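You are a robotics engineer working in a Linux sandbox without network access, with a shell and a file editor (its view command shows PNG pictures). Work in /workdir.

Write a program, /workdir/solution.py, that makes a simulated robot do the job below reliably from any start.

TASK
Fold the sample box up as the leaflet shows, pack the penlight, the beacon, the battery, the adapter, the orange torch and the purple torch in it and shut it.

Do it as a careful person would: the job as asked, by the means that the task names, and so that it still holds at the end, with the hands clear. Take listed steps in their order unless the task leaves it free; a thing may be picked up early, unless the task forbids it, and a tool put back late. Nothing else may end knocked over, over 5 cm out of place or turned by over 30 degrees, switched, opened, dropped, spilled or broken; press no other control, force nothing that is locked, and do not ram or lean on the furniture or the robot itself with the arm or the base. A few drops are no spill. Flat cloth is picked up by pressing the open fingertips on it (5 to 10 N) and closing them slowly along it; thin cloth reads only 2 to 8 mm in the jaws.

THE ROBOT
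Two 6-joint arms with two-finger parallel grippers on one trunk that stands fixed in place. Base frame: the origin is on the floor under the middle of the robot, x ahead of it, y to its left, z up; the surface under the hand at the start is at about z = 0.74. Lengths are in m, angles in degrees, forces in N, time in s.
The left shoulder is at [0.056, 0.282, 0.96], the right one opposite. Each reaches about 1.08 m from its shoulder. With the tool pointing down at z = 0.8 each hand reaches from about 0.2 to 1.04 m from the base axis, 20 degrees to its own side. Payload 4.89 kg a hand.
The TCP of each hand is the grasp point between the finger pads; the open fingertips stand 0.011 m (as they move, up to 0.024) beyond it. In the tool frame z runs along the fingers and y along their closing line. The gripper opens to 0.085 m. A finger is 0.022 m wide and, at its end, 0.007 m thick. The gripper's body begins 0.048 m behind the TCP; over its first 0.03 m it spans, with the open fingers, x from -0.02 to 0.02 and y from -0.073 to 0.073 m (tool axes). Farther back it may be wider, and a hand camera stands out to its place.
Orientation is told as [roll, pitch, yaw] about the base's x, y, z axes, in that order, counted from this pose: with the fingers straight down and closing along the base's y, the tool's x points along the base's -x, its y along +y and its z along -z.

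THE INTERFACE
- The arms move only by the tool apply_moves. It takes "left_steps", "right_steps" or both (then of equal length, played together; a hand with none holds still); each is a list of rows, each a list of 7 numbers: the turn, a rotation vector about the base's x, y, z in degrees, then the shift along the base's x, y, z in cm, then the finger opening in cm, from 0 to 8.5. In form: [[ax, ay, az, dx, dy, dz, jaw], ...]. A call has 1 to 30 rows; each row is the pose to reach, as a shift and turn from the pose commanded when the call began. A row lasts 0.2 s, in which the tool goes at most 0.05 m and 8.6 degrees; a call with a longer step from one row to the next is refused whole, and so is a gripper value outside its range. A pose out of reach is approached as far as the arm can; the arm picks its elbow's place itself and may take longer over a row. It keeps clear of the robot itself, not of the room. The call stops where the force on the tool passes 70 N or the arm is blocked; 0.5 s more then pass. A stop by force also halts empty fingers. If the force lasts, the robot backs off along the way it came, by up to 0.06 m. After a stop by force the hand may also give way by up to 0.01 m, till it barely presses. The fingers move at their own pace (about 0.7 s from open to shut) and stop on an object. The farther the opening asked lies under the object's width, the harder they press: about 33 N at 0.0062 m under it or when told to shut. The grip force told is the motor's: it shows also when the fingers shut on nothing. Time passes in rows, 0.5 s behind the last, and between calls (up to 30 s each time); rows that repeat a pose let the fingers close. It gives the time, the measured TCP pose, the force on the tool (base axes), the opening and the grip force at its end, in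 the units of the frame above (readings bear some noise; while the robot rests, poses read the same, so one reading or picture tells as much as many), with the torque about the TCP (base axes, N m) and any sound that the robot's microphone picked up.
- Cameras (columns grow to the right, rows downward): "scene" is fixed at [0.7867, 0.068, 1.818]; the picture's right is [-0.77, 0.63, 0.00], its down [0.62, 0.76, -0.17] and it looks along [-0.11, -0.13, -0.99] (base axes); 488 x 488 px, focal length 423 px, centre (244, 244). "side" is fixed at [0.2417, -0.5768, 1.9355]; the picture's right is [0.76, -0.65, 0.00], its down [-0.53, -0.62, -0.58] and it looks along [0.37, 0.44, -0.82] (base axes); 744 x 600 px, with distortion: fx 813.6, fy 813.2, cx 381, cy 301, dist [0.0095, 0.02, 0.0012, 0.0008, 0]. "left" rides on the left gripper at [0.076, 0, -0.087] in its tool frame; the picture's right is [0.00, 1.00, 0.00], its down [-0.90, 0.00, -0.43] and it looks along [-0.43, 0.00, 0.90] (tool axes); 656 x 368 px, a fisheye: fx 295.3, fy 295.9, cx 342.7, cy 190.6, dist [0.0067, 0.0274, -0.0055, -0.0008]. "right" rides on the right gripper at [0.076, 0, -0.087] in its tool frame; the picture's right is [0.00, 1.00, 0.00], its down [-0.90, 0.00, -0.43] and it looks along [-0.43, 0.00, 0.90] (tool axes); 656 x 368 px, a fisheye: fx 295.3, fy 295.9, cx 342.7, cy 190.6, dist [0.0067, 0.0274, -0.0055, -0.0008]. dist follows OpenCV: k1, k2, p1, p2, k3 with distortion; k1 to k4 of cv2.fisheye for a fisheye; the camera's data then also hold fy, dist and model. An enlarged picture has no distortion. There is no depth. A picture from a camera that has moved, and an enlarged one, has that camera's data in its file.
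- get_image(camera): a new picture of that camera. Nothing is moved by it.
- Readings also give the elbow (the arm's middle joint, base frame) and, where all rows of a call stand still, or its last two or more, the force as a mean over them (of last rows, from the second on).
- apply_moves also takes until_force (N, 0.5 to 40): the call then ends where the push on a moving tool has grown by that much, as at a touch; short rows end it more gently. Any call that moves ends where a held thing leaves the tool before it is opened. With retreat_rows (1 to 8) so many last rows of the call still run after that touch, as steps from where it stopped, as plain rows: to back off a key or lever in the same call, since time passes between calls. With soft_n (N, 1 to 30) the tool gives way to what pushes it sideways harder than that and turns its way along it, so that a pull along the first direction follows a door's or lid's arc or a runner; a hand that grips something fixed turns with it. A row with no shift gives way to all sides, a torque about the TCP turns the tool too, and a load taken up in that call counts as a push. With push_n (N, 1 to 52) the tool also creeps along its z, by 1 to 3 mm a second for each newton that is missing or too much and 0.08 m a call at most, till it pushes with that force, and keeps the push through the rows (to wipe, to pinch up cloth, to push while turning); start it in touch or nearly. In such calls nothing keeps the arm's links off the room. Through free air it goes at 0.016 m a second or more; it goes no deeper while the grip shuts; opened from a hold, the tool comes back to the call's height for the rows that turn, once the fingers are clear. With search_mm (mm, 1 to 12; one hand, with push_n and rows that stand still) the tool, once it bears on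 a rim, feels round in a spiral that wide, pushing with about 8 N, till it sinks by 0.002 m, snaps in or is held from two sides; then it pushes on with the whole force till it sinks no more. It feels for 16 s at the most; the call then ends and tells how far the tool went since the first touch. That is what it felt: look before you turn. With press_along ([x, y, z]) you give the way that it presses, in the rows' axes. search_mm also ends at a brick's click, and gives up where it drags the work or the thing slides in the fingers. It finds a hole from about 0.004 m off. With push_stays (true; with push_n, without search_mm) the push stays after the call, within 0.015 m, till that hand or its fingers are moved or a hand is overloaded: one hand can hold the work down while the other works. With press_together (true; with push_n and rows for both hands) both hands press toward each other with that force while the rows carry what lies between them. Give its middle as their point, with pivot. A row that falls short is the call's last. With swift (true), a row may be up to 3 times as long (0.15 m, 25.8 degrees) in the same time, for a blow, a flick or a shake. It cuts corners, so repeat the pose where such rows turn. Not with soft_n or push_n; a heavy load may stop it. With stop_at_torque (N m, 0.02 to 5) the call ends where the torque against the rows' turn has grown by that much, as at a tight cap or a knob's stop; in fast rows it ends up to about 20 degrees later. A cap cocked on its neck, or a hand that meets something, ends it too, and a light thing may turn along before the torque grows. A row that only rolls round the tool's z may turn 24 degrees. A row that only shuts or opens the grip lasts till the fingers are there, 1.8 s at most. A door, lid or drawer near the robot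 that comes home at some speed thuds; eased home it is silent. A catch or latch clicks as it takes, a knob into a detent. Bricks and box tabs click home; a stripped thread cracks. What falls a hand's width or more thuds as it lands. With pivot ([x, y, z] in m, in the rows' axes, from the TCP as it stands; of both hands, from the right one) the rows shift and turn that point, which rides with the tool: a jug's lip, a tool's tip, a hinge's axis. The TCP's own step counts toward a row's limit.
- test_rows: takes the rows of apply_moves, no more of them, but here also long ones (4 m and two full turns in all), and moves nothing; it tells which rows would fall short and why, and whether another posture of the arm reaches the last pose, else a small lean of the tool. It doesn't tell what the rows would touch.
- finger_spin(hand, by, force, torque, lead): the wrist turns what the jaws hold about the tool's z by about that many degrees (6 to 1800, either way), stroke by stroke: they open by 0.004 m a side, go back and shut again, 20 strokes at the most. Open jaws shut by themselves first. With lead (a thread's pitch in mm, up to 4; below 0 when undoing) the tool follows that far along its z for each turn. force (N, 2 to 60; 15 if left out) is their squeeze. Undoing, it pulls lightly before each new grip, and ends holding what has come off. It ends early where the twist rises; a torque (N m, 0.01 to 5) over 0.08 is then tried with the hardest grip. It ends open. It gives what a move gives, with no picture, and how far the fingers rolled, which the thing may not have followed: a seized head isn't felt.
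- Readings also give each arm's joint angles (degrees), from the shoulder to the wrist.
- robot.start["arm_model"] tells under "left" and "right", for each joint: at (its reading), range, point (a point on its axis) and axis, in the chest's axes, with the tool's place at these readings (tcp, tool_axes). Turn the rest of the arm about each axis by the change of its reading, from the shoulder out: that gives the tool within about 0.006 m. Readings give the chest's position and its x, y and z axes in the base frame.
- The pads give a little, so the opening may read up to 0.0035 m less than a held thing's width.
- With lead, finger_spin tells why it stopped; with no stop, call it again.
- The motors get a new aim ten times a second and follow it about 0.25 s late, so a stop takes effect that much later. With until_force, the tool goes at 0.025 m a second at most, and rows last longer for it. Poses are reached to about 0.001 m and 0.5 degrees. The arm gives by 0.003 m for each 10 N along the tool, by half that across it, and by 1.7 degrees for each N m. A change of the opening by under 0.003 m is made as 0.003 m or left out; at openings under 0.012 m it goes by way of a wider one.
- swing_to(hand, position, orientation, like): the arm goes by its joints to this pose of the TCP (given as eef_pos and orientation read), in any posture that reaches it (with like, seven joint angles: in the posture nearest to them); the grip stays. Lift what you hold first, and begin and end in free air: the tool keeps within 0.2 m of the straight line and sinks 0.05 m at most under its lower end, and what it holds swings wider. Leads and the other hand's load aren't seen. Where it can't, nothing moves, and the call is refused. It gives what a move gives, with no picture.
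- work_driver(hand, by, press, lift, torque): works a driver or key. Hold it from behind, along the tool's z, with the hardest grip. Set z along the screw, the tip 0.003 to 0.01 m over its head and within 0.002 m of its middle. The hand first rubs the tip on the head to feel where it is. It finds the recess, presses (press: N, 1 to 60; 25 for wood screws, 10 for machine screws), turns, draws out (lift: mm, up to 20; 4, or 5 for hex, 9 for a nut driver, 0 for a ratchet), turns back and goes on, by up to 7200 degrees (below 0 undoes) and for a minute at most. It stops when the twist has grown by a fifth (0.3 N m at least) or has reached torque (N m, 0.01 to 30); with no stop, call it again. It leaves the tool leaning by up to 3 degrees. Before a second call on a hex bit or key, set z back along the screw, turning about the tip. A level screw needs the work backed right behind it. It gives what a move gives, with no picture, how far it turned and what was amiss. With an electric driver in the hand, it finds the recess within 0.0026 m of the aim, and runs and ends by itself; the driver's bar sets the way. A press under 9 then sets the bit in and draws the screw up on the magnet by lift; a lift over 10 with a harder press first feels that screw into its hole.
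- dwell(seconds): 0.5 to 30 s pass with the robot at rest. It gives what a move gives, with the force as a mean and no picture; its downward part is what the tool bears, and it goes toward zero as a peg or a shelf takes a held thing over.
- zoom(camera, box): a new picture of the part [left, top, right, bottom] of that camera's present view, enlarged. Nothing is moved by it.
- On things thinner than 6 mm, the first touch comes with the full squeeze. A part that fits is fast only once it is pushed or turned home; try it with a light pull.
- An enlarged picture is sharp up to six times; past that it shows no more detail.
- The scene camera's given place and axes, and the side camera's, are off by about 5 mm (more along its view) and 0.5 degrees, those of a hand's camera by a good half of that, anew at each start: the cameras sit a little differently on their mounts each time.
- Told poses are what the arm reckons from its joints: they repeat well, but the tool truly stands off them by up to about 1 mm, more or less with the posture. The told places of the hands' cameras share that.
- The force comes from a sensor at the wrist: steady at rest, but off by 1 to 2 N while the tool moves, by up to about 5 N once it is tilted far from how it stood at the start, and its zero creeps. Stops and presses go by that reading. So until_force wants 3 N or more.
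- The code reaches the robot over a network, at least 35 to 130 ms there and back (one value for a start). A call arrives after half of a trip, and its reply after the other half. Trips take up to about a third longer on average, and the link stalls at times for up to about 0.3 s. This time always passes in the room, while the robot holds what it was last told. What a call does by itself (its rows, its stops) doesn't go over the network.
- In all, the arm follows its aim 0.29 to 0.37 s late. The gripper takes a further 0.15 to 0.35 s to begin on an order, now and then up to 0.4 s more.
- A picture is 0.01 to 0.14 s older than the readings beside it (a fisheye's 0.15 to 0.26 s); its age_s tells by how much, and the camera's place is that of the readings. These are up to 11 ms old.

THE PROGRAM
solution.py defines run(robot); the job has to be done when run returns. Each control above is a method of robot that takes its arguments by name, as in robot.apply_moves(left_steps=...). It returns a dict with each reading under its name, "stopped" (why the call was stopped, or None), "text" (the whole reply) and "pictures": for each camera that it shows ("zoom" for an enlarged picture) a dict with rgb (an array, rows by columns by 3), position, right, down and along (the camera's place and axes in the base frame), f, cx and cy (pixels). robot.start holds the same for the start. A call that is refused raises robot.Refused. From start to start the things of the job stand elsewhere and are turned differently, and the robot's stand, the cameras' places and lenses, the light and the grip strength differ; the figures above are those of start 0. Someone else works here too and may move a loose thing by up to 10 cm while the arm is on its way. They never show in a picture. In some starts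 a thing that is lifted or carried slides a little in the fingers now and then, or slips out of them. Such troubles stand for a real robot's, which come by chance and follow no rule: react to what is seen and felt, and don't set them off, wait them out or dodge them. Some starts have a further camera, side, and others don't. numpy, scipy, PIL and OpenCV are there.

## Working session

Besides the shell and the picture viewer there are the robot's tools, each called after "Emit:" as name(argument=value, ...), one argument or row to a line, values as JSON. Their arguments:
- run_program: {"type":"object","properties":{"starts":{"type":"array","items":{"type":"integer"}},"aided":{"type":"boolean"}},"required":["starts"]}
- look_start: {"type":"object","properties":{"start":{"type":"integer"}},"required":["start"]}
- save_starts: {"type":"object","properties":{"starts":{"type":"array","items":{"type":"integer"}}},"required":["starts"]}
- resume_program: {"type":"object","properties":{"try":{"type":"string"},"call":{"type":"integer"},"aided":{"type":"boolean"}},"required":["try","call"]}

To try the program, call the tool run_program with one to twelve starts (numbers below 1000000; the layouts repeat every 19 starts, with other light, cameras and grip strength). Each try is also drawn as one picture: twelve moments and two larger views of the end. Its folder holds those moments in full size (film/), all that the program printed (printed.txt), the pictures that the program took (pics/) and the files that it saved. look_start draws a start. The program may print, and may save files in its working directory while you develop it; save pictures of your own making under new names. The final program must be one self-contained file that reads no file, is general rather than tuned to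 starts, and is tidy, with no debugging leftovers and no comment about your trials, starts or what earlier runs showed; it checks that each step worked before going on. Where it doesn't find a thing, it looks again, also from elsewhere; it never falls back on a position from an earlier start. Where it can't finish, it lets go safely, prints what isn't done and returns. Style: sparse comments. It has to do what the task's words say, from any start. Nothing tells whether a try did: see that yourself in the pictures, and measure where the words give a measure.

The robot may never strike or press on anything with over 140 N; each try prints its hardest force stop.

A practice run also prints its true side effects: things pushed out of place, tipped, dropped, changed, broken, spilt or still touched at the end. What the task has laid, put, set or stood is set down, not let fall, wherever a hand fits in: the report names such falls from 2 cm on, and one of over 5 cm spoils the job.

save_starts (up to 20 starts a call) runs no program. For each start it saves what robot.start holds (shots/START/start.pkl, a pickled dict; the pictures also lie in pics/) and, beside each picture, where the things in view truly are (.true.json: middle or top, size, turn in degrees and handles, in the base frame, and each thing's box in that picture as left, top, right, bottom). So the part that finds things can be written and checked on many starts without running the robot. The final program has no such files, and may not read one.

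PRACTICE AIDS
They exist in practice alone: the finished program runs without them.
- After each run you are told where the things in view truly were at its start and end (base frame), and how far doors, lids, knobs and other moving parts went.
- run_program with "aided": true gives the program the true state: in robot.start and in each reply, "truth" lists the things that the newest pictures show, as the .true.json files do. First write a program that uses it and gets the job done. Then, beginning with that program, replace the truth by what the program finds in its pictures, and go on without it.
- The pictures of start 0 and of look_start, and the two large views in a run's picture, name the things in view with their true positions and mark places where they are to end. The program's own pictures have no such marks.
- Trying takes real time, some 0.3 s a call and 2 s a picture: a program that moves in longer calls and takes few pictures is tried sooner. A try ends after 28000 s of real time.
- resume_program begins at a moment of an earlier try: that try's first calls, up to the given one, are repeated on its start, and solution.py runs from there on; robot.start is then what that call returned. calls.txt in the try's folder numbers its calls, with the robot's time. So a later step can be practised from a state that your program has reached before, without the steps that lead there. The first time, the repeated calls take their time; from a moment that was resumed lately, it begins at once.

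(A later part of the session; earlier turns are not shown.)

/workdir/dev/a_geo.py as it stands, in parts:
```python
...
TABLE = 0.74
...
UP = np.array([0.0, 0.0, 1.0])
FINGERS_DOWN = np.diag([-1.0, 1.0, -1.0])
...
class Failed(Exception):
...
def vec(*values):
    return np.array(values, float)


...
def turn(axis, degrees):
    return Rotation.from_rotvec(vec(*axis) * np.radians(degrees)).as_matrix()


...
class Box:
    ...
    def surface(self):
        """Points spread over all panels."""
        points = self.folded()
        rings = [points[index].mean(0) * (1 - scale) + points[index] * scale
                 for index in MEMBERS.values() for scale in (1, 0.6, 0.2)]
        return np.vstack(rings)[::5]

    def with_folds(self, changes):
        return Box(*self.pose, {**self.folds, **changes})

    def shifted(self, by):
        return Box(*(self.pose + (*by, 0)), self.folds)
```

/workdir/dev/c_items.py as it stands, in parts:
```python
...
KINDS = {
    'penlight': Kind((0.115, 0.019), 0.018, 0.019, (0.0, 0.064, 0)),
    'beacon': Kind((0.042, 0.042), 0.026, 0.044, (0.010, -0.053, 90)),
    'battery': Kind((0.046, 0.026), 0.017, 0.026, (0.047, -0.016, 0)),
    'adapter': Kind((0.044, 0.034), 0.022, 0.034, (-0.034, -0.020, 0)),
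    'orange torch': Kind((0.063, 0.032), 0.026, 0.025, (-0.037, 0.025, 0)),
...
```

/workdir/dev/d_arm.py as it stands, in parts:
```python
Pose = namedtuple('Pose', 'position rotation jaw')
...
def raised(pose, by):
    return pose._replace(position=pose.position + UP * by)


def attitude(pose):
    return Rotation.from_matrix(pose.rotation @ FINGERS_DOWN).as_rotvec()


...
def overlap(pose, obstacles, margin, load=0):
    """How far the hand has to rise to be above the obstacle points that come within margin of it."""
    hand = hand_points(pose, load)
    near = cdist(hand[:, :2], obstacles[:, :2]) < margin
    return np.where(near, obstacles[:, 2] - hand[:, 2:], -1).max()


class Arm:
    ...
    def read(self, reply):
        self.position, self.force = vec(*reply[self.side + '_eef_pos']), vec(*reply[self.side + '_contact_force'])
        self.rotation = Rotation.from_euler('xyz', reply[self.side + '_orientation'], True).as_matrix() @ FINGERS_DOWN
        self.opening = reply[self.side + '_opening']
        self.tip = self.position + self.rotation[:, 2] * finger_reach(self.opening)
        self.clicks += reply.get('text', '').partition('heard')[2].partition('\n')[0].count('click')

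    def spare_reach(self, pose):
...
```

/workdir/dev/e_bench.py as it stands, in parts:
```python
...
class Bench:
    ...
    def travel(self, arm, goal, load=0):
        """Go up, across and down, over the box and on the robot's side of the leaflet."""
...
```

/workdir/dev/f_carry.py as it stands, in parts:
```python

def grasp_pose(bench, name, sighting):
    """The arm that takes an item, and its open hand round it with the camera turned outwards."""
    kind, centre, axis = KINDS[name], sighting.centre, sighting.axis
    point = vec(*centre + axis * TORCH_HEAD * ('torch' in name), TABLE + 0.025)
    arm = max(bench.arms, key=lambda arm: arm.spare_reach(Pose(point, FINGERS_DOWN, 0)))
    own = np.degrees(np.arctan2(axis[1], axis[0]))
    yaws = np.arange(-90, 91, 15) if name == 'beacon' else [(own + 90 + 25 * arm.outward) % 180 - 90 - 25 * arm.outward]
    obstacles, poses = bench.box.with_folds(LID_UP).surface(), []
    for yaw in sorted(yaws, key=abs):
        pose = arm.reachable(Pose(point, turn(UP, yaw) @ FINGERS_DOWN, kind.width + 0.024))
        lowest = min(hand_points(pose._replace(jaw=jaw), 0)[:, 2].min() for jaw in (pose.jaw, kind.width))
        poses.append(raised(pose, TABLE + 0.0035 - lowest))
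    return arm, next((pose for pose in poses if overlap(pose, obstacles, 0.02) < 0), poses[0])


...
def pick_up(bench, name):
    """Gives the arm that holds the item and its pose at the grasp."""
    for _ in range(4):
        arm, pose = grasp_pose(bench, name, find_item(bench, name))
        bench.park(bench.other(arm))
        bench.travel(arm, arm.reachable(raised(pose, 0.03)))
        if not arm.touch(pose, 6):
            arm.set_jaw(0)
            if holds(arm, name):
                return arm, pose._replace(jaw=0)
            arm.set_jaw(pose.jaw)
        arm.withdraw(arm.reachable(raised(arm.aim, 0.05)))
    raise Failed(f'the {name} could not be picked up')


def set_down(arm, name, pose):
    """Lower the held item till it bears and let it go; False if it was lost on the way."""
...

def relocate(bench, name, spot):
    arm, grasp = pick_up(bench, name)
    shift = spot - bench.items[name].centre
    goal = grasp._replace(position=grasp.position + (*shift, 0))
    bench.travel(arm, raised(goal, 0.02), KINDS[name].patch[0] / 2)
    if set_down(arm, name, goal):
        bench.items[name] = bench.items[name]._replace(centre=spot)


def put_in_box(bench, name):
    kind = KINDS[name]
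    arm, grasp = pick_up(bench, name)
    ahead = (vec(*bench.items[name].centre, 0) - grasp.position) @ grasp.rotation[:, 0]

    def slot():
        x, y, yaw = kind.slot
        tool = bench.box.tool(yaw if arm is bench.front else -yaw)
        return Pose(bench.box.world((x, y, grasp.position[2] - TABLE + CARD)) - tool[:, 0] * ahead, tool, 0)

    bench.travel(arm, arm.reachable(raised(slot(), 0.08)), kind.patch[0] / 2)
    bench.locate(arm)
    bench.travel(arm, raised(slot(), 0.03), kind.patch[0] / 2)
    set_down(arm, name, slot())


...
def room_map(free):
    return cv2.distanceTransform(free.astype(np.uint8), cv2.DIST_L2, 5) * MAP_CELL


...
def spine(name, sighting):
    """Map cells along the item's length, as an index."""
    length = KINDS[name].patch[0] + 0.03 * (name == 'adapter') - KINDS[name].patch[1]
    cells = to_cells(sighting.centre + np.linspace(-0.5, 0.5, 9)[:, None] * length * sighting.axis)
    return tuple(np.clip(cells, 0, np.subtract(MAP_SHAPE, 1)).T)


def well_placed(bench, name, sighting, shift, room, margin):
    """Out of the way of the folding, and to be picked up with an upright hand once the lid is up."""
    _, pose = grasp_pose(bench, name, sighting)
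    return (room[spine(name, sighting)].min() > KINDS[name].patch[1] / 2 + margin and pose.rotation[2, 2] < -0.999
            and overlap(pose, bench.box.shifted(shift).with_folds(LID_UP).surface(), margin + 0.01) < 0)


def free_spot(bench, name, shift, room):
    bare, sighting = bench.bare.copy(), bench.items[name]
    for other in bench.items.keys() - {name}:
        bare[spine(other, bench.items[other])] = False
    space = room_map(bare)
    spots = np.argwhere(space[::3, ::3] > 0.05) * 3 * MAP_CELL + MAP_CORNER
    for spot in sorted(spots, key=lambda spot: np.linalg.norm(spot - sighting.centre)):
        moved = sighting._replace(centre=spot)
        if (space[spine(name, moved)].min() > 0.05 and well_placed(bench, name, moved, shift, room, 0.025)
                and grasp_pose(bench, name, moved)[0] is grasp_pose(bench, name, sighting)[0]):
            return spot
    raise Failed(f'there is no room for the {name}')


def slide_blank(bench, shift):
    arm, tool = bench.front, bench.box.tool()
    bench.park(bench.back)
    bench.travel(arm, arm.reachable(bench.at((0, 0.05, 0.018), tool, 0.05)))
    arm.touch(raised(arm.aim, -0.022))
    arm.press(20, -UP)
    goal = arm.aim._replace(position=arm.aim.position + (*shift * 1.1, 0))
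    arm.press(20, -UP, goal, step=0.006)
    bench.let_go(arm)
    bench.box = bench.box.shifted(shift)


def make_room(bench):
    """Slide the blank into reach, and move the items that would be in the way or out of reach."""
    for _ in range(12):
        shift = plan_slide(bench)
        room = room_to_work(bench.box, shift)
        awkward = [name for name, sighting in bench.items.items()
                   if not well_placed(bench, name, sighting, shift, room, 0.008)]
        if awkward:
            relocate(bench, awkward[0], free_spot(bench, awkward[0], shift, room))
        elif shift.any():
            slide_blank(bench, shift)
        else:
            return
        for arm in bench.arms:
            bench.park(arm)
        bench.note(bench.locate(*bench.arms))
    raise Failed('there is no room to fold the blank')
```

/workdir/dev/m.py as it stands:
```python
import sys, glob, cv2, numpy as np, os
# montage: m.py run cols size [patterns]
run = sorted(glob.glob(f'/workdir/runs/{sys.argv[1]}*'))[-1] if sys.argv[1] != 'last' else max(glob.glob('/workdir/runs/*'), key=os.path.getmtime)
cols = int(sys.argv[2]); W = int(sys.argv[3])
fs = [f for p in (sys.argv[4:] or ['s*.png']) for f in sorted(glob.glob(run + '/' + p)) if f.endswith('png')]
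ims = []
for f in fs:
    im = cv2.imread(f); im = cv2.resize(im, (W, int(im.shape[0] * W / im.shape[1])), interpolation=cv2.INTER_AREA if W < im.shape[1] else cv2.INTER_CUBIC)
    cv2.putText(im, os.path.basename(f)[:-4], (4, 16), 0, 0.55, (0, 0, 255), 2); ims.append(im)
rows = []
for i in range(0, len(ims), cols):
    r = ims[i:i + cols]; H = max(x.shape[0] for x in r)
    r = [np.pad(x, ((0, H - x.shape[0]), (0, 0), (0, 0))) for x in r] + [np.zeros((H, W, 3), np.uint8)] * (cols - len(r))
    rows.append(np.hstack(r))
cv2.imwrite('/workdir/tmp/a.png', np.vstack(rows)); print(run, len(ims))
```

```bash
    for holder, ear, top, seconds in ((bench.back, 'front ear', 135, 8), (bench.front, 'back ear', 160, 10)):
        arm = bench.other(holder)
        if holder is bench.front:
            bench.let_go(arm)
            bench.park(arm)
            bench.hold(holder, -0.02, 25)
        due = ['near ' + ear, 'far ' + ear]
        for _ in range(3):
            for name in due:
                fold_ear(bench, arm, name, top, seconds)
            bench.hover(arm, (0.03, PANELS[due[0]][1][1] * 1.3, 0.13))
            bench.locate(arm)
            due = [name for name in due if bench.box.folds[name] < 55]
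            if not due:
                break
        else:
            raise Failed(' and '.join(due) + ' would not stay folded')
    bench.let_go(bench.front)
    bench.park(bench.front)


def roll_front_wall(bench):
    """Raise the front wall, roll the inner wall over the ears and press its tabs into the slots."""
    arm = bench.front
    bench.hold(bench.back, 0.037, 45)
    edge = Edge(bench, arm, 'front', -FRONT_EDGE - WALL_Y, 90)
    upright, leaning = bench.box.tool(90), bench.box.tool(90, lean_y=9)

    def path(tool, *points):
        return [bench.at((0, y / 1000, z / 1000), tool) for y, z in points]

    for attempt in range(3):
        arm.clicks = 0
        edge.peel(0, 8)
        arm.withdraw(*path(upright, (-207, 55), (-212, 30), (-210, 6)), step=0.01)
        arm.move(*path(upright, (-201, 14), (-181, 42), (-156, 62), (-131, 72), (-111, 74), (-91, 74)), step=0.008)
        arm.move(*path(upright, (-80, 70), (-74, 63), (-67, 55), (-60, 47), (-54, 38), (-53, 30), (-55, 22)),
                 *path(leaning, (-49, 12), (-49, 6.5), (-66, 6.5)), step=0.004)
        arm.move(*path(leaning, (-80.6 - attempt, 6.5)), step=0.002, rest=2)
        arm.move(*path(leaning, (-60, 10), (-60, 70)), *path(upright, (-88, 70), (-88, 60)), step=0.012)
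        arm.move(*path(upright, (-88, 44 - attempt)), step=0.002, rest=3)
        arm.withdraw(*path(upright, (-88, 90)))
        if arm.clicks >= 2:
            break
    else:
        raise Failed('the tabs did not click into their slots')
    bench.expect({name: 90 for name in (*SIDES, 'near front ear', 'far front ear', 'front', 'top', 'inner')})
    bench.let_go(bench.back)
    bench.park(bench.back)


def crease_lid(bench):
    """Crease the wings and the flap while the table backs the lid. The flap's spring will hold it shut."""
    bench.hold(bench.front, 0.2, 50)
    plans = {name: (FLAP, 0, 0.215, 0.275, 158, 10, 87) for name in WINGS[::-1]}
    plans['flap'] = (FLAP, -90, 0, 0, 92, 0, 38)
    fold_panels(bench, bench.back, plans, ((0, 0.34, 0.13), -90))
    bench.let_go(bench.front)


def behind_lid(bench, angle):
    """The fingers against the lid's outside; the angle is that of the back wall and the lid together."""
    lean, reach = np.interp(angle, (100, 160), (35, 12)), np.interp(angle, (100, 140), (0.148, 0.065))
    finger, across = ray((0, 1), 90 - lean), ray((0, 1), -lean)
    lid, normal = ray((0, 1), angle), ray((0, 1), angle - 90)
    hinge = vec(0, WALL_Y, CARD / 2) + WALL * ray((0, 1), min(angle, 90))
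    if angle < 90 - lean:
        point = hinge + LID * lid - (LID - reach) * finger + (PAD + CARD / 2) * across
    else:
        point = hinge + reach * lid + normal * (CARD / 2 + PAD * abs(across @ normal))
    return bench.at(point, bench.box.tool(-90, lean_y=lean))


def raise_lid(bench):
    """Lift the lid by its flap, then push it upright from behind, which creases the back wall."""
    arm = bench.back
    bench.hold(bench.front, -0.03, 25)

    def at_flap(angle, jaw=0):
        point = vec(0, WALL_Y, CARD / 2) + (WALL + LID) * ray((0, 1), angle) + 0.019 * ray((0, 1), angle + 62)
        return bench.at(point, bench.box.tool(lean_y=20 - 0.9 * angle), jaw)

    def backed_off(pose):
        return pose._replace(position=pose.position - pose.rotation[:, 2] * 0.05)

    for _ in range(3):
        if bench.box.folds.get('back', 0) < 15:
            bench.travel(arm, backed_off(at_flap(0, 0.036)))
            arm.move(at_flap(0, 0.036))
            arm.move(at_flap(0), rest=4)
            arm.move(*map(at_flap, (*range(5, 61, 5), *range(55, 29, -5))), step=0.02)
            arm.set_jaw(0.05)
            arm.move(backed_off(arm.aim))
            arm.move(bench.offset(arm.aim._replace(jaw=0), (0, 0.08, 0)),
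                     bench.offset(behind_lid(bench, 15), (0, 0.085, 0.08)))
        else:
            bench.travel(arm, bench.offset(behind_lid(bench, 15), (0, 0.085, 0.08)))
        arm.move(bench.offset(behind_lid(bench, 15), (0, 0.06, 0.005)))
        arm.move(*(behind_lid(bench, angle) for angle in range(15, 101, 5)), step=0.02)
        arm.wait(5)
        arm.move(*(behind_lid(bench, angle) for angle in range(95, 39, -5)), step=0.02)
        arm.move(bench.offset(arm.aim, (0, 0.05, 0)))
        bench.expect(LID_UP)
        bench.park(arm)
        bench.locate(arm, unknown=['back'])
        if bench.box.folds['back'] > 35:
            return bench.let_go(bench.front)
    raise Failed('the back wall would not stay up')


def tuck_flap(bench):
    """Lower the lid with one hand while the other steadies the box and turns the flap in."""
    front, back = bench.front, bench.back

    def corner(y, z, lean, side):
        """The front hand leaning outwards with its outer (-1) or inner (1) corner at y, z."""
        c, s = cos_sin(lean)
        return bench.at((0, y - side * PAD * c, z - side * PAD * s), bench.box.tool(90, lean_y=-lean))

    def lower(*angles, step):
        back.move(*(behind_lid(bench, angle) for angle in angles), step=step)

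    bench.travel(front, corner(-0.088, 0.062, 40, -1))
    if not front.touch(corner(-0.088, 0.045, 40, -1)):
        raise Failed('the front wall is not where it was seen')
    front.press(15, -UP, push_stays=True)
    bench.travel(back, bench.offset(behind_lid(bench, 40), (0, 0.05, 0)))
    lower(*range(40, 151, 5), 153, step=0.02)
    front.withdraw(corner(-0.088, 0.062, 40, -1), corner(-0.14, 0.07, 40, -1), corner(-0.135, 0.075, 0, 1))
    lower(158, 162, 165, step=0.008)
    hinge = vec(0, WALL_Y, CARD / 2 + WALL) + LID * ray((0, 1), 162)
    sweep = [hinge + FLAP * ray((0, -1), -angle) - (0, CARD / 2, 0.012) for angle in range(20, 71, 10)]
    front.move(*(corner(y, max(z, 0.059), lean, 1) for (_, y, z), lean in zip(sweep, (0, 0, 0, 4, 8, 12))),
               corner(-0.0786, 0.059, 16, 1), step=0.006)
    lower(170, 176, step=0.002)
    front.move(corner(-0.1, 0.062, 16, 1), corner(-0.13, 0.09, 16, 1), step=0.015)
    lower(180, step=0.002)
    front.move(corner(-0.13, 0.11, 16, 1), corner(-0.076, 0.1, 16, -1), corner(-0.076, 0.075, 16, -1), step=0.02)
    front.move(corner(-0.076, RIM - 0.005, 16, -1), step=0.002, rest=2)
    back.withdraw(raised(back.aim, 0.06))
    front.withdraw(raised(front.aim, 0.06))


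def shut(bench):
    for _ in range(3):
        bench.hover(bench.front, (0, -0.1, 0.15), 90)
        bench.locate(bench.front)
        tuck_flap(bench)
        bench.expect({name: 90 for name in PANELS if name != 'base'})
        for arm in bench.arms:
            bench.park(arm)
        bench.locate(*bench.arms, unknown=['lid', 'back'])
        if abs(bench.box.folds['lid'] + bench.box.folds['back'] - 180) < 5:
            return
    raise Failed('the lid would not stay shut')
E
cat > h_run.py <<'E'


STEPS = (
    ('finding the blank', find_blank), ('making room', make_room), ('folding up the sides', fold_sides),
    ('folding in the ears', fold_ears), ('rolling the front wall', roll_front_wall),
    ('creasing the wings and the flap', crease_lid), ('raising the back wall and the lid', raise_lid),
    ('packing', pack), ('shutting the box', shut),
)


def give_up(bench):
    for arm in bench.arms:
        try:
            arm.sync()
            arm.move(arm.reachable(raised(arm.aim, 0.1)), step=0.02)
        except (Failed, bench.robot.Refused) as error:
            print(error)


def run(robot):
    bench = Bench(robot)
    for index, (_, step) in enumerate(STEPS):
        try:
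            step(bench)
        except (Failed, robot.Refused) as error:
            give_up(bench)
            print(f'Stopped: {error}. Not done:', '; '.join(title for title, _ in STEPS[index:]))
            return
    print('The box is folded, packed and shut.')
E
sed -i "s/^SIDES, WINGS = .*/&\nLID_UP = {'back': 46, 'lid': 1, 'flap': 46, 'near wing': 93, 'far wing': 93}/" e_bench.py
cat > z_dbg.py <<'E'


# ---------------- development hooks ----------------
import base64, pickle, time, traceback
np.set_printoptions(precision=1, suppress=True, linewidth=220)
class _R:
    def __init__(s, r): s._r, s.calls, s.T, s.fresh, s.t = r, BASE_CALLS, {}, set(), 0; s._note(r.start)
    def _note(s, r):
        s.t = r.get('time', s.t)
        if r.get('truth'): s.fresh = set()
        for t in r.get('truth') or []:
            n = t['name'].replace('sample box ', '')
            if n == 'torch' and n in s.fresh and s.T[n]['centre'] != t['centre']: n = 'torch2'
            s.T[n] = t; s.fresh.add(n)
    def __getattr__(s, n):
        f = getattr(s._r, n)
        if n in ('start', 'Refused'): return f
        def g(**k):
            s.calls += 1; r = f(**k); s._note(r)
            st = r.get('stopped')
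            if st and 'as was asked' not in st: P('STOP', st[:150])
            for l in r.get('text', '').split('\n'):
                if 'heard' in l or 'short' in l: P(l[:150])
            return r
        return g
_B = [None]
def P(*a, lvl=0):
    line = f'[{_B[0].robot.calls} {_B[0].robot.t:.0f}s] ' + ' '.join(map(str, a))
    with open('log.txt', 'a') as f: f.write(line + '\n')
def _short(n): return ''.join(w[0] for w in n.split()) if ' ' in n else n
def _true_folds(b):
    r = b.robot; near, far = ('left', 'right')[::b.box.handed]
    m = lambda n: n.replace(near, 'near').replace(far, 'far').replace('lid wing', 'wing').replace('lid flap', 'flap').replace('wall top', 'top').replace(' wall', '')
    return {m(n): r.T[n]['now'] for n in r.fresh if 'now' in r.T[n]}
def _wrap(owner, name, after):
    f = owner[name] if isinstance(owner, dict) else getattr(owner, name)
    def g(*a, **k):
        out = f(*a, **k); after(out, *a, **k); return out
    owner.__setitem__(name, g) if isinstance(owner, dict) else setattr(owner, name, g)
def _located(out, b, *a, **k):
    r = b.robot; t = _true_folds(b); e = ''
    if 'sample box' in r.fresh: e = f"err {(b.box.pose[:2] - r.T['sample box']['centre'][:2]) @ b.box.axes[:2, :2] * 1e3}"
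    P('locate', b.box.pose * (1e3, 1e3, 1), e, 'm%d c%d' % fit_box.info[:2], *[f"{_short(n)}={b.box.folds.get(n, 0):.0f}/{t.get(n, np.nan):.0f}" for n in PANELS if b.box.folds.get(n, 0) not in (0, 90) or abs(t.get(n, b.box.folds.get(n, 0)) - b.box.folds.get(n, 0)) > 2])
_wrap(Bench, 'locate', _located)
_wrap(globals(), 'fit_box', lambda out, *a, **k: setattr(fit_box, 'info', fit_box.info) or (out is None and P('nofit', *fit_box.info[:3])))
def _moved(out, arm, rows, **how):
    b = _B[0]
    if b.box is not None and (VERBOSE or np.linalg.norm(arm.force) > 12 and 'push_n' not in how):
        P('  mv', arm.side[0], len(rows), 'tip', b.box.local(arm.tip) * 1e3, 'f', arm.force @ b.box.axes, 'j%.0f' % (arm.opening * 1e3), *how, lvl=1)
_wrap(Arm, 'send', _moved)
_wrap(Edge, 'peel', lambda out, e, *a: P('peel edge %.1f end %.1f/%.0f' % ((out - e.length) * 1e3, (e.polar()[0] - e.length) * 1e3, e.polar()[1])))
def _found(out, b, name):
    r = b.robot; ts = [r.T[n] for n in r.fresh if n.rstrip('2') == name.split()[-1]]
    e = min(((out.centre - t['centre'][:2]) * 1e3 for t in ts), key=np.linalg.norm) if ts else ''
    P('found', name, out.centre * 1e3, 'err', e, 'size', measure_patch.sizes[out.slant] * 1e3, 'slant %.2f doubt %.1f' % (out.slant, out.doubt * 1e3))
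_wrap(globals(), 'find_item', _found)
_wrap(globals(), 'pick_up', lambda out, b, n: P('picked', n, out[0].side, 'w%.1f' % (out[0].opening * 1e3)))
_wrap(globals(), 'set_down', lambda out, arm, n, pose: P('set', n, out, 'dz %.1f' % ((arm.position[2] - pose.position[2] - .06) * 1e3), 'w%.1f' % (arm.opening * 1e3)))
_wrap(globals(), 'relocate', lambda out, b, n, spot: P('relocated', n, spot * 1e3))
_wrap(globals(), 'slide_blank', lambda out, b, s: P('slid', s * 1e3))
def _unpacked(out, b):
    r = b.robot; P('unpacked', out, *[f"{n[:3]}{b.box.local(r.T[n]['centre']) * 1e3}" for n in sorted(r.fresh) if n.rstrip('2') in ('penlight', 'beacon', 'battery', 'adapter', 'torch')])
_wrap(globals(), 'unpacked', _unpacked)
def _save(b, i):
    st = dict(i=i, calls=b.robot.calls, box=(tuple(b.box.pose), b.box.folds) if b.box else None, items={k: tuple(v) for k, v in b.items.items()}, bare=np.packbits(b.bare),
              arms=[(tuple(a.aim), a.camera.table, a.camera.mount) for a in b.arms])
    pickle.dump(st, open(f'state{i}.pkl', 'wb'))
def _load(b):
    st = pickle.loads(base64.b64decode(STATE)); b.box = Box(*st['box'][0], st['box'][1]); b.items = {k: Sighting(*v) for k, v in st['items'].items()}
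    b.bare = np.unpackbits(st['bare'])[:b.bare.size].reshape(MAP_SHAPE) > 0
    for a, (aim, table, mount) in zip(b.arms, st['arms']): a.aim = Pose(*aim); a.camera.table = table; a.camera.mount = mount
    return st['i']
def run(robot):
    robot = _R(robot); b = _B[0] = Bench(robot); first = _load(b) if STATE else 0
    for i, (title, step) in enumerate(STEPS[:LAST + 1]):
        if i < first: continue
        _save(b, i); P('==', i, title)
        try: step(b)
        except (Failed, robot.Refused) as error:
            P('FAILED', error, [f'{f.name}:{f.lineno}' for f in traceback.extract_tb(error.__traceback__)][1:]); print('FAILED', title, error); give_up(b); return
        if i == 0: _located(None, b); P('mounts', [np.r_[a.camera.mount[:3] * 1e3, np.degrees(a.camera.mount[3:])] for a in b.arms], 'items', list(b.items))
    _save(b, LAST + 1); P('done'); print('done')
E
cat > build.py <<'E'
# build.py final | build.py dev [last=8] [verbose=0] [run step]
import sys, glob, base64, pickle, py_compile
a = sys.argv[1:] + [None] * 5
src = ''.join(open(f'/workdir/dev/{f}.py').read() for f in ('a_geo', 'b_vis', 'c_items', 'd_arm', 'e_bench', 'f_carry', 'g_fold', 'h_run'))
if a[0] == 'final':
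    src = ''.join(l for l in src.splitlines(True) if '#DBG' not in l)
else:
    state, calls = '', 0
    if a[3]:
        d = sorted(glob.glob(f'/workdir/runs/{a[3]}*'))[0]; raw = open(f'{d}/state{a[4]}.pkl', 'rb').read(); state = base64.b64encode(raw).decode(); calls = pickle.loads(raw)['calls']
        print('resume', d.split('/')[-1], calls)
    src += f'\nLAST, VERBOSE, BASE_CALLS, STATE = {int(a[1] or 8)}, {int(a[2] or 0)}, {calls}, {state!r}\n' + open('/workdir/dev/z_dbg.py').read()
open('/workdir/solution.py', 'w').write(src); py_compile.compile('/workdir/solution.py', doraise=True); print(len(src.splitlines()), 'lines')
E
cat > t8.py <<'E'
from tr import *
import time
exec(load('a_geo','b_vis','c_items','d_arm','e_bench','f_carry')); np.set_printoptions(precision=0,suppress=True,linewidth=200)
class R: pass
for n in range(19):
    r=R(); r.start=start(n); b=Bench(r); V=[View(r.start['pictures'][a.side],a.camera) for a in b.arms]; t0=time.time()
    b.box=fit_box(V,search_box(V,{},range(-180,180,3)),calibrate=True); b.note(V); T=truth(n); seen=len(b.items)
    for k,t in zip(KINDS,('penlight','beacon','battery','adapter','torch','torch2')):
        b.items[k]=Sighting(vec(*T[t]['centre'][:2]),vec(*cos_sin(T[t]['yaw'])),0,0)
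    sh=plan_slide(b); room=room_to_work(b.box,sh); o=[]
    for k,s in b.items.items():
        if not well_placed(b,k,s,sh,room,.008):
            lean=np.degrees(np.arccos(-grasp_pose(b,k,s)[1].rotation[2,2]))
            try: sp=free_spot(b,k,sh,room); o.append(f"{k[:3]} L{lean:.0f} {(sp-s.centre)*1e3}"); b.items[k]=s._replace(centre=sp)
            except Failed as e: o.append(k+' NONE')
    print(n,seen,sh*1e3,*o,'%.1fs'%(time.time()-t0))
E
python3 t8.py
```

```text
0 6 [-70. -20.] pen L0 [ 33. 180.] bea L0 [ 6. 92.] ora L0 [-16. -66.] pur L0 [ 62. -76.] 0.7s
1 6 [0. 0.] 0.5s
2 6 [0. 0.] 0.5s
3 5 [0. 0.] ada L12 [-10. -96.] 0.6s
4 6 [0. 0.] bat L8 [-48. -53.] 0.5s
5 6 [-50. 150.] penlight NONE bea L0 [289. 204.] ada L4 [-39. -90.] 3.8s
6 6 [0. 0.] bea L16 [-45.  52.] 0.6s
7 5 [0. 0.] 0.5s
8 4 [0. 0.] 0.5s
9 6 [0. 0.] ada L12 [  1. 282.] 1.2s
10 5 [-30.  10.] pur Lnan [-38. -67.] ada L18 [ 31. 400.] 2.3s
11 5 [0. 0.] 0.5s
12 6 [-100.   40.] penlight NONE bat L0 [ 2. 69.] ada L8 [-43. -92.] pur L0 [-36. -67.] 3.3s
13 6 [0. 0.] 0.5s
14 6 [0. 0.] 0.5s
15 6 [-20.   0.] 0.6s
16 6 [0. 0.] 0.5s
17 6 [-20.  10.] bea L0 [ 3. 74.] 0.6s
18 5 [-10.  10.] 0.6s/workdir/dev/t8.py:13: RuntimeWarning: invalid value encountered in arccos
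  lean=np.degrees(np.arccos(-grasp_pose(b,k,s)[1].rotation[2,2]))
```

```bash
cd /workdir/dev; python3 - <<'E'
s=open('f_carry.py').read()
a=s.index('def free_spot'); b=s.index('def slide_blank')
s=s[:a]+'''def free_spot(bench, name, shift, room):
    """A place on the bare table, near to where the item lies and with room all round."""
    bare, sighting = bench.bare.copy(), bench.items[name]
    cv2.polylines(bare.view(np.uint8), [np.c_[spine(name, sighting)[::-1]]], False, 1, 13)
    for other in bench.items.keys() - {name}:
        bare[spine(other, bench.items[other])] = False
    space, arm = room_map(bare), grasp_pose(bench, name, sighting)[0]
    options = []
    for spot in np.argwhere(np.minimum(space, room)[::2, ::2] > 0.025) * 2 * MAP_CELL + MAP_CORNER:
        clearance = space[spine(name, sighting._replace(centre=spot))].min()
        if clearance > KINDS[name].patch[1] / 2 + 0.02:
            options.append((np.linalg.norm(spot - sighting.centre) - 8 * min(clearance, 0.055), *spot))
    for _, *spot in sorted(options):
        moved = sighting._replace(centre=vec(*spot))
        if (arm.spare_reach(Pose(vec(*spot, TABLE + 0.05), FINGERS_DOWN, 0)) > 0.02
                and well_placed(bench, name, moved, shift, room, 0.018)):
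            return moved.centre
    raise Failed(f'there is no room for the {name}')


'''+s[b:]
s=s.replace('''    _, pose = grasp_pose(bench, name, sighting)
    return (room[spine(name, sighting)].min() > KINDS[name].patch[1] / 2 + margin and pose.rotation[2, 2] < -0.999
            and overlap(pose, bench.box.shifted(shift).with_folds(LID_UP).surface(), margin + 0.01) < 0)
''','''    if room[spine(name, sighting)].min() < KINDS[name].patch[1] / 2 + margin:
        return False
    box = bench.box.shifted(shift).with_folds(LID_UP)
    _, pose = grasp_pose(bench, name, sighting, box)
    return pose.rotation[2, 2] < -0.997 and overlap(pose, box.surface(), margin + 0.01) < 0
''')
s=s.replace("def grasp_pose(bench, name, sighting):","def grasp_pose(bench, name, sighting, box=None):").replace("obstacles, poses = bench.box.with_folds(LID_UP).surface(), []","obstacles, poses = (box or bench.box).surface(), []").replace("if overlap(pose, obstacles, 0.02) < 0), poses[0])","if overlap(pose, obstacles, 0.03) < 0), poses[0])")
open('f_carry.py','w').write(s)
E
sed -i 's/np.arccos(-grasp_pose(b,k,s)\[1\].rotation\[2,2\])/np.arccos(min(1,-grasp_pose(b,k,s)[1].rotation[2,2]))/; s/    print(n,seen/    if o: print(n,seen/' t8.py; python3 t8.py; python3 build.py dev
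```

```text
0 6 [-70. -20.] pen L0 [ 33. 116.] bea L0 [14. 92.] ora L0 [-24. -30.] pur L0 [-38.  -8.] 1.1s
3 5 [0. 0.] ada L12 [ -34. -104.] 0.7s
4 6 [0. 0.] bat L8 [-52. -21.] 0.7s
5 6 [-50. 150.] penlight NONE bea L0 [-11. 228.] 0.9s
6 6 [0. 0.] bea L16 [-73.  28.] 0.7s
9 6 [0. 0.] ada L12 [ 13. 278.] 0.7s
10 5 [-30.  10.] pur L0 [-34. -55.] ada L18 [ -5. 256.] 0.8s
12 6 [-100.   40.] pen L0 [ 2. 82.] bat L0 [14. 37.] ada L8 [-47. -64.] 0.8s
13 6 [0. 0.] bea L0 [ 27. 187.] 0.7s
17 6 [-20.  10.] bea L0 [ 3. 54.] 0.7s
1262 lines
```

```bash
cd /workdir/dev; python3 - <<'E'
s=open('f_carry.py').read()
a=s.index('def free_spot'); b=s.index('def slide_blank')
s=s[:a]+'''def free_place(bench, name, shift, room):
    """A place for the item on the bare table, near to where it lies and with room all round."""
    bare, now = bench.bare.astype(np.uint8), bench.items[name]
    cv2.polylines(bare, [np.c_[spine(name, now)[::-1]]], False, 1, 13)
    for other in bench.items.keys() - {name}:
        bare[spine(other, bench.items[other])] = 0
    space, (arm, grasp), options = room_map(bare), grasp_pose(bench, name, now), []
    for degrees in (0, -45, 45, -90, 90):
        axis = turn(UP, degrees)[:2, :2] @ now.axis
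        for spot in np.argwhere(np.minimum(space, room)[::3, ::3] > 0.025) * 3 * MAP_CELL + MAP_CORNER:
            place = now._replace(centre=spot, axis=axis)
            clearance = space[spine(name, place)].min()
            if clearance > KINDS[name].patch[1] / 2 + 0.02:
                cost = np.linalg.norm(spot - now.centre) + abs(degrees) / 900 - 8 * min(clearance, 0.055)
                options.append((cost, degrees, place))
    for _, degrees, place in sorted(options, key=lambda option: option[0]):
        goal = carried(grasp, now.centre, place.centre, degrees)
        if (arm.spare_reach(goal) > 0.02 and abs(attitude(goal)[2]) < 2.2
                and well_placed(bench, name, place, shift, room, 0.018)):
            return place, degrees
    raise Failed(f'there is no room for the {name}')


'''+s[b:]
a=s.index('def relocate'); b=s.index('def put_in_box')
s=s[:a]+'''def carried(grasp, start, end, degrees):
    """The hand's pose once it has taken an item's centre from start to end and turned it."""
    spin = turn(UP, degrees)
    return Pose((*end, 0) + spin @ (grasp.position - (*start, 0)), spin @ grasp.rotation, 0)


def relocate(bench, name, place, degrees):
    arm, grasp = pick_up(bench, name)
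    goal = carried(grasp, bench.items[name].centre, place.centre, degrees)
    bench.travel(arm, raised(goal, 0.02), KINDS[name].patch[0] / 2)
    if set_down(arm, name, goal):
        bench.items[name] = place


'''+s[b:]
s=s.replace("relocate(bench, awkward[0], free_spot(bench, awkward[0], shift, room))","relocate(bench, awkward[0], *free_place(bench, awkward[0], shift, room))").replace("return arm, pose._replace(jaw=0)","return arm, pose")
open('f_carry.py','w').write(s)
E
sed -i 's/try: sp=free_spot(b,k,sh,room); o.append(f"{k\[:3\]} L{lean:.0f} {(sp-s.centre)\*1e3}"); b.items\[k\]=s._replace(centre=sp)/try: sp,d=free_place(b,k,sh,room); o.append(f"{k[:3]} L{lean:.0f} {(sp.centre-s.centre)*1e3} {d}"); b.items[k]=sp/' t8.py
sed -i "s/lambda out, b, n, spot: P('relocated', n, spot \* 1e3)/lambda out, b, n, place, d: P('relocated', n, place.centre * 1e3, d)/" z_dbg.py
python3 t8.py; python3 build.py dev 8 1
```

```text
0 6 [-70. -20.] pen L0 [ 33. 120.] 0 bea L0 [ -6. 104.] 0 ora L0 [-28. -18.] 0 pur L0 [-82. -16.] 0 1.5s
3 5 [0. 0.] ada L12 [-22. -36.] 0 0.8s
4 6 [0. 0.] bat L8 [-24. -17.] 0 0.7s
5 6 [-50. 150.] pen L0 [-45.  65.] 90 bea L0 [277. 216.] 0 1.0s
6 6 [0. 0.] bea L16 [-45.   4.] 0 0.7s
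9 6 [0. 0.] ada L12 [ 25. 150.] 0 0.8s
10 5 [-30.  10.] pur L0 [-26. -55.] 0 ada L18 [ -5. 256.] 0 1.0s
12 6 [-100.   40.] pen L0 [42. 90.] 45 bat L0 [-22.  33.] 0 ada L8 [-31. -44.] 0 1.0s
13 6 [0. 0.] bea L0 [ 19. 195.] 0 0.8s
17 6 [-20.  10.] bea L0 [ 3. 62.] 0 0.7s
1270 lines
```

Emit:
run_program(
  starts=[1],
  aided=true,
)

```text
start 1: the program ran to its end; ended at 255 s after 105 calls; force stops 1, the hardest at 73 N; side effects: none; picture: runs/038_start1/film.png
truly, at the start (base frame, m): sample box middle [0.62, -0.182, 0.741], turned -5.0 degrees; penlight middle [0.651, 0.302, 0.749], turned -40.0 degrees; sample box inside top [0.62, -0.18, 0.743], turned -5.0 degrees; beacon middle [0.884, 0.322, 0.753], turned 3.0 degrees; battery middle [0.758, 0.243, 0.748], turned -129.0 degrees; adapter middle [0.814, -0.505, 0.751], turned -67.0 degrees; torch middle [0.543, -0.462, 0.751], turned -17.0 degrees; torch middle [0.645, -0.481, 0.751], turned -20.0 degrees; sample box lid flap middle [0.648, 0.151, 0.741], turned to 0.0 degrees (shut 90.0, open 0.0); sample box left lid wing middle [0.539, 0.056, 0.741], turned to 0.0 degrees (shut 90.0, open 0.0); sample box lid middle [0.639, 0.044, 0.741], turned to 0.0 degrees (shut 90.0, open 0.0); sample box inner wall middle [0.606, -0.353, 0.741], turned to 0.0 degrees (shut 90.0, open 0.0); sample box wall top middle [0.608, -0.326, 0.741], turned to -0.0 degrees (shut 90.0, open 0.0); sample box right lid wing middle [0.74, 0.039, 0.741], turned to 0.0 degrees (shut 90.0, open 0.0); sample box front wall middle [0.61, -0.298, 0.741], turned to -0.0 degrees (shut 90.0, open 0.0); sample box right front ear middle [0.721, -0.308, 0.741], turned to -0.0 degrees (shut 90.0, open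 0.0)
truly, at the end (base frame, m): sample box middle [0.627, -0.174, 0.741], turned -5.0 degrees; penlight middle [0.651, 0.302, 0.749], turned -40.0 degrees; sample box inside top [0.627, -0.172, 0.743], turned -5.0 degrees; beacon middle [0.884, 0.322, 0.753], turned 3.0 degrees; battery middle [0.758, 0.243, 0.748], turned -129.0 degrees; adapter middle [0.814, -0.505, 0.751], turned -67.0 degrees; torch middle [0.543, -0.462, 0.751], turned -17.0 degrees; torch middle [0.645, -0.481, 0.751], turned -20.0 degrees; sample box inner wall middle [0.617, -0.294, 0.81], turned to 19.2 degrees (shut 90.0, open 0.0); sample box right back ear middle [0.696, -0.093, 0.769], turned to 94.1 degrees (shut 90.0, open 0.0); sample box left back ear middle [0.572, -0.083, 0.769], turned to 94.5 degrees (shut 90.0, open 0.0); sample box right side middle [0.716, -0.181, 0.766], turned to 83.5 degrees (shut 90.0, open 0.0); sample box left side middle [0.538, -0.166, 0.766], turned to 83.5 degrees (shut 90.0, open 0.0); sample box wall top middle [0.617, -0.296, 0.783], turned to 27.6 degrees (shut 90.0, open 0.0); sample box back wall middle [0.636, -0.058, 0.741], turned to -0.0 degrees (shut 90.0, open 0.0); sample box right front ear middle [0.679, -0.27, 0.769], turned to 82.0 degrees (shut 90.0, open 0.0)
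truly, parts that move: sample box lid flap turns from 90 (shut) to 0 (open) degrees: 0 at the start, 0 to 0 on the way, 0 at the end; sample box left lid wing turns from 90 (shut) to 0 (open) degrees: 0 at the start, 0 to 0 on the way, 0 at the end; sample box lid turns from 90 (shut) to 0 (open) degrees: 0 at the start, 0 to 0 on the way, -0 at the end; sample box inner wall turns from 90 (shut) to 0 (open) degrees: 0 at the start, 0 to 37.3 on the way, 19.2 at the end; sample box wall top turns from 90 (shut) to 0 (open) degrees: -0 at the start, -0 to 54.8 on the way, 27.6 at the end; sample box right lid wing turns from 90 (shut) to 0 (open) degrees: 0 at the start, 0 to 0 on the way, -0 at the end; sample box front wall turns from 90 (shut) to 0 (open) degrees: -0 at the start, -0 to 91.1 on the way, 91 at the end; sample box right front ear turns from 90 (shut) to 0 (open) degrees: -0 at the start, -58 to 134.1 on the way, 82 at the end
FAILED rolling the front wall the right arm stopped: stopped in row 21 (right hand): the force on the tool passed its limit at 73 N (the readings are from after the stop); the commanded pose is now the measured one
```

```bash
cd /workdir/runs/038_start1; grep -v "mv " log.txt | cut -c1-220; tail -17 log.txt | cut -c1-120; python3 ../../dev/m.py last 3 440 'film/0[89]*' 'film/1*'
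```

```text
[0 0s] == 0 finding the blank
[18 25s] locate [ 619.3 -181.9   -4.8] err [-0.7  0. ] m2720 c11
[18 25s] mounts [array([-1.6,  0.9,  4.3, -0.1, -0.3, -0.1]), array([ 1.1,  2.5,  5.6, -0.4,  0. , -0.2])] items ['penlight', 'beacon', 'battery', 'adapter', 'orange torch', 'purple torch']
[18 25s] == 1 making room
[18 25s] == 2 folding up the sides
[24 38s] locate [ 619.7 -182.3   -4.8] err [-0.3 -0.3] m199 c2
[31 49s] peel edge -0.0 end -2.9/53
[42 80s] peel edge 4.0 end -4.8/52
[50 106s] locate [ 623.6 -183.3   -4.6] err [-0.3 -0.4] m254 c3 ns=89/88 nfe=-17/-16 nbe=-25/-16 fs=93/92 ffe=-32/nan fbe=-25/-31
[50 106s] == 3 folding in the ears
[63 145s] locate [ 624.7 -183.4   -4.6] err [-0.3 -0.5] m223 c20 ns=85/84 nfe=80/78 nbe=-15/-16 fs=89/88 ffe=81/79 fbe=-25/-31
[64 146s] STOP stopped in row 4 (left hand): the held thing left the tool; the commanded pose is now the measured one
[72 163s] locate [ 623.2 -183.1   -4.9] err [-0.8 -0.2] m292 c8 ns=85/84 nfe=81/78 nbe=-16/nan fs=88/88 ffe=81/79 fbe=-25/nan
[85 206s] locate [ 623.7 -183.2   -4.8] err [-0.3 -0.2] m253 c2 ns=84/82 nfe=84/78 nbe=94/95 fs=87/86 ffe=81/79 fbe=95/94
[86 207s] STOP stopped in row 3 (right hand): the held thing left the tool; the commanded pose is now the measured one
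[88 212s] == 4 rolling the front wall
[94 224s] locate [ 623.7 -183.    -4.8] err [-0.3 -0.1] m238 c1 ns=84/82 nfe=86/78 nbe=95/95 fs=86/86 ffe=81/79 fbe=95/94
[100 239s] peel edge 0.9 end -5.0/51
[103 252s] STOP stopped in row 21 (right hand): the force on the tool passed its limit at 73 N (the readings are from after the stop); the commanded pose is now the m
[103 252s] FAILED the right arm stopped: stopped in row 21 (right hand): the force on the tool passed its limit at 73 N (the readings are from after the stop); the commanded pose is now the measured one ['roll_front_wall
[91 219s]   mv l 5 tip [ 0.8 36.4  8.1] f [-8.3  3.3 42.4] j32 push_n press_along push_stays
[92 223s]   mv r 9 tip [ 19.8 -93.1 139.9] f [-0.3  0.3  0.3] j0
[94 224s] locate [ 623.7 -183.    -4.8] err [-0.3 -0.1] m238 c1 ns=84/82 nfe=86/78 nbe=95/95 fs=86/86 ffe=81/79 fbe=95/9
[95 228s]   mv r 14 tip [   0.1 -207.2    9. ] f [-0.   0.2  0.1] j0
[96 230s]   mv r 7 tip [   0.6 -206.7    0.1] f [0.4 0.8 1.8] j0 until_force
[97 232s]   mv r 5 tip [  -0.1 -204.4    0.3] f [ 0.4 -8.3  0.9] j0 push_n press_along
[98 234s]   mv r 7 tip [   0.2 -200.9   25.7] f [-1.2 -5.7  0.8] j0 push_n press_along
[99 236s]   mv r 9 tip [   0.2 -185.1   55.7] f [-1.2 -5.   1.7] j0 push_n press_along
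[100 239s]   mv r 8 tip [   0.2 -163.2   75.8] f [-1.1 -3.9  1.5] j0 push_n press_along
[100 239s] peel edge 0.9 end -5.0/51
[101 242s]   mv r 12 tip [  -1.  -208.8    6. ] f [0.2 0.2 1. ] j0
[102 247s]   mv r 22 tip [  0.4 -91.7  73.9] f [-0.9 -3.1  0.2] j0
[103 252s] STOP stopped in row 21 (right hand): the force on the tool passed its limit at 73 N (the readings are from af
[103 252s]   mv r 30 tip [  5.3 -59.8  54.9] f [-2.8  0.9  6.2] j0
[103 252s] FAILED the right arm stopped: stopped in row 21 (right hand): the force on the tool passed its limit at 73 N 
[104 253s]   mv l 5 tip [  3.3  36.5 106.4] f [ 0.  -0.3 -1.3] j30
[105 255s]   mv r 5 tip [  4.6 -60.6 152.3] f [-0.6  0.1  0.3] j0
/workdir/runs/038_start1 4
```

View /workdir/runs/038_start1/film.png

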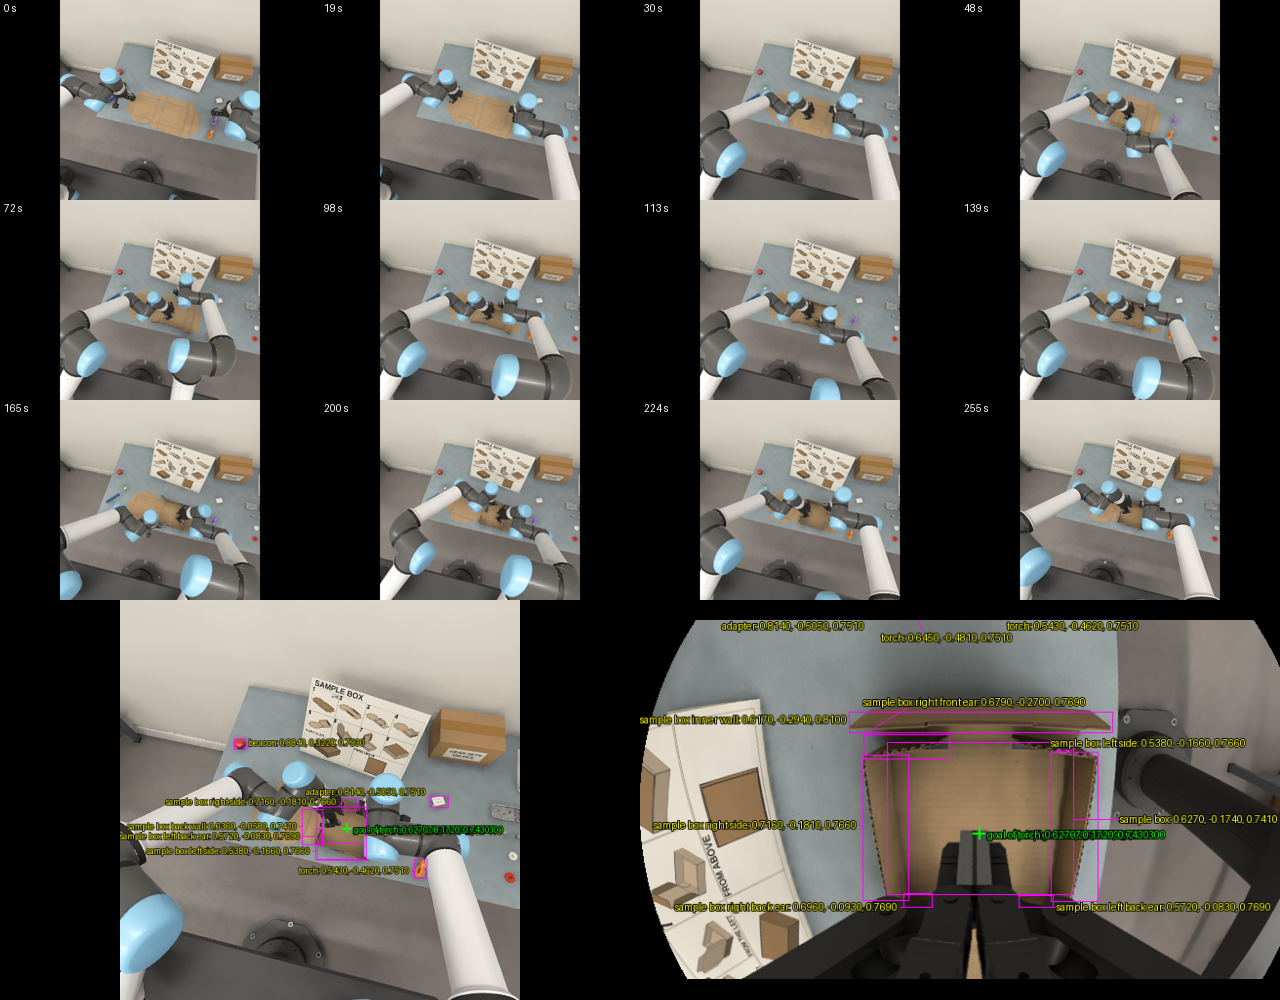

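```bash
cd /workdir/runs; grep -E "roll|raise|free" 020_start1/printed.txt | cut -c1-170; grep -E "low|roll|press" 024_start1/printed.txt | cut -c1-130
```

```text
[13] free tip=[   0.1 -208.5    5.5] f=[-0.5 -0.4  0.5] j=0 frontW=6 innerW=0 Lside=86 Rside=84 top=14 
[14] raise tip=[  0.  -91.5  75.1] f=[ 0.7 -1.7  2.7] j=0 frontW=68 innerW=10 LfrontE=86 RfrontE=85 top=61 
[15] roll tip=[ -0.  -79.4  69.5] f=[-2.  -1.1  3.1] j=0 frontW=76 innerW=10 LfrontE=87 RfrontE=87 top=66 
[16] roll tip=[  0.1 -72.7  63.9] f=[ 0.5 -1.2  4. ] j=0 frontW=81 innerW=11 LfrontE=90 RfrontE=92 top=72 
[17] roll tip=[  0.2 -65.6  55.5] f=[-0.3 -0.3  4.5] j=0 frontW=86 innerW=12 LfrontE=96 RfrontE=99 top=78 
[19] roll tip=[  0.4 -60.8  51.2] f=[-3.6 -6.1 13.6] j=0 frontW=91 innerW=10 LfrontE=97 RfrontE=103 top=84 
[20] roll tip=[  0.6 -52.8  39.8] f=[-0.1 -0.   7.8] j=0 frontW=91 innerW=19 LfrontE=92 RfrontE=92 top=98 
[21] roll tip=[  0.9 -51.1  31.6] f=[-0.9  1.6  6.5] j=0 frontW=90 innerW=33 LfrontE=91 RfrontE=91 top=98 
[23] roll tip=[  0.3 -54.   23.3] f=[0.1 2.7 5.1] j=0 frontW=90 innerW=47 LfrontE=90 RfrontE=90 top=98 
[24] roll tip=[  0.2 -58.6  19.1] f=[0.6 2.7 3.3] j=0 frontW=90 innerW=58 LfrontE=90 RfrontE=90 top=98 
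[25] roll tip=[ -0.  -61.1  19.3] f=[ 0.  12.1  8.7] j=0 frontW=89 innerW=62 LfrontE=90 RfrontE=90 top=97 
[26] roll tip=[  0.3 -62.3  19.5] f=[-0.8 21.5  8.4] j=0 frontW=89 innerW=62 LfrontE=90 RfrontE=90 top=97 
[27] roll tip=[  0.2 -64.1  19.5] f=[-0.8 27.   7.4] j=0 frontW=89 innerW=63 LfrontE=90 RfrontE=90 top=96 
[5] low tip=[ -0.2 -49.7   5.5] f=[-0.9  1.7  0.6] j=0 frontW=89 innerW=53 top=97 
[6] ('roll', 31, -0.183) tip=[ -0.5 -56.6   4.9] f=[ 0.  12.1 -4.1] j=0 frontW=89 innerW=63 top=96 
[7] ('roll', 25, -0.183) tip=[ -0.1 -61.7   7.4] f=[-1.9 14.4  0.4] j=0 frontW=89 innerW=80 top=85 
[8] ('roll', 20, -0.184) tip=[  0.2 -65.9   7.9] f=[-2.1 16.8  2.1] j=0 frontW=89 innerW=92 top=77 
[9] ('roll', 17, -0.184) tip=[  0.1 -69.3   8.1] f=[-2.  16.   2.2] j=0 frontW=89 innerW=102 top=72 
[10] ('roll', 15, -0.184) tip=[  0.2 -71.3   7.9] f=[-2.  15.5  4.2] j=0 frontW=90 innerW=106 top=70 
[11] ('roll', 13, -0.184) tip=[  0.3 -74.6   7.8] f=[-1.1 13.1  1.8] j=0 frontW=90 innerW=108 top=72 
[12] ('roll', 11, -0.184) tip=[  0.2 -74.9   7.6] f=[-1.3 18.   1.8] j=0 frontW=90 innerW=107 top=74 
[15] ('press', 53) tip=[  0.4 -88.2  53.5] f=[-0.1 -0.2  0.7] j=0 frontW=90 innerW=100 top=79 
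[16] ('press', 50) tip=[  0.5 -87.9  53. ] f=[-2.9 -1.1  8.1] j=0 frontW=90 innerW=98 top=81 
[17] ('press', 47) tip=[  0.4 -88.1  52.7] f=[-1.9  1.7 12. ] j=0 frontW=90 innerW=98 top=81 
[18] ('press', 44) tip=[  0.5 -87.8  51.9] f=[-3.5  0.4 20. ] j=0 frontW=89 innerW=91 top=88 
```

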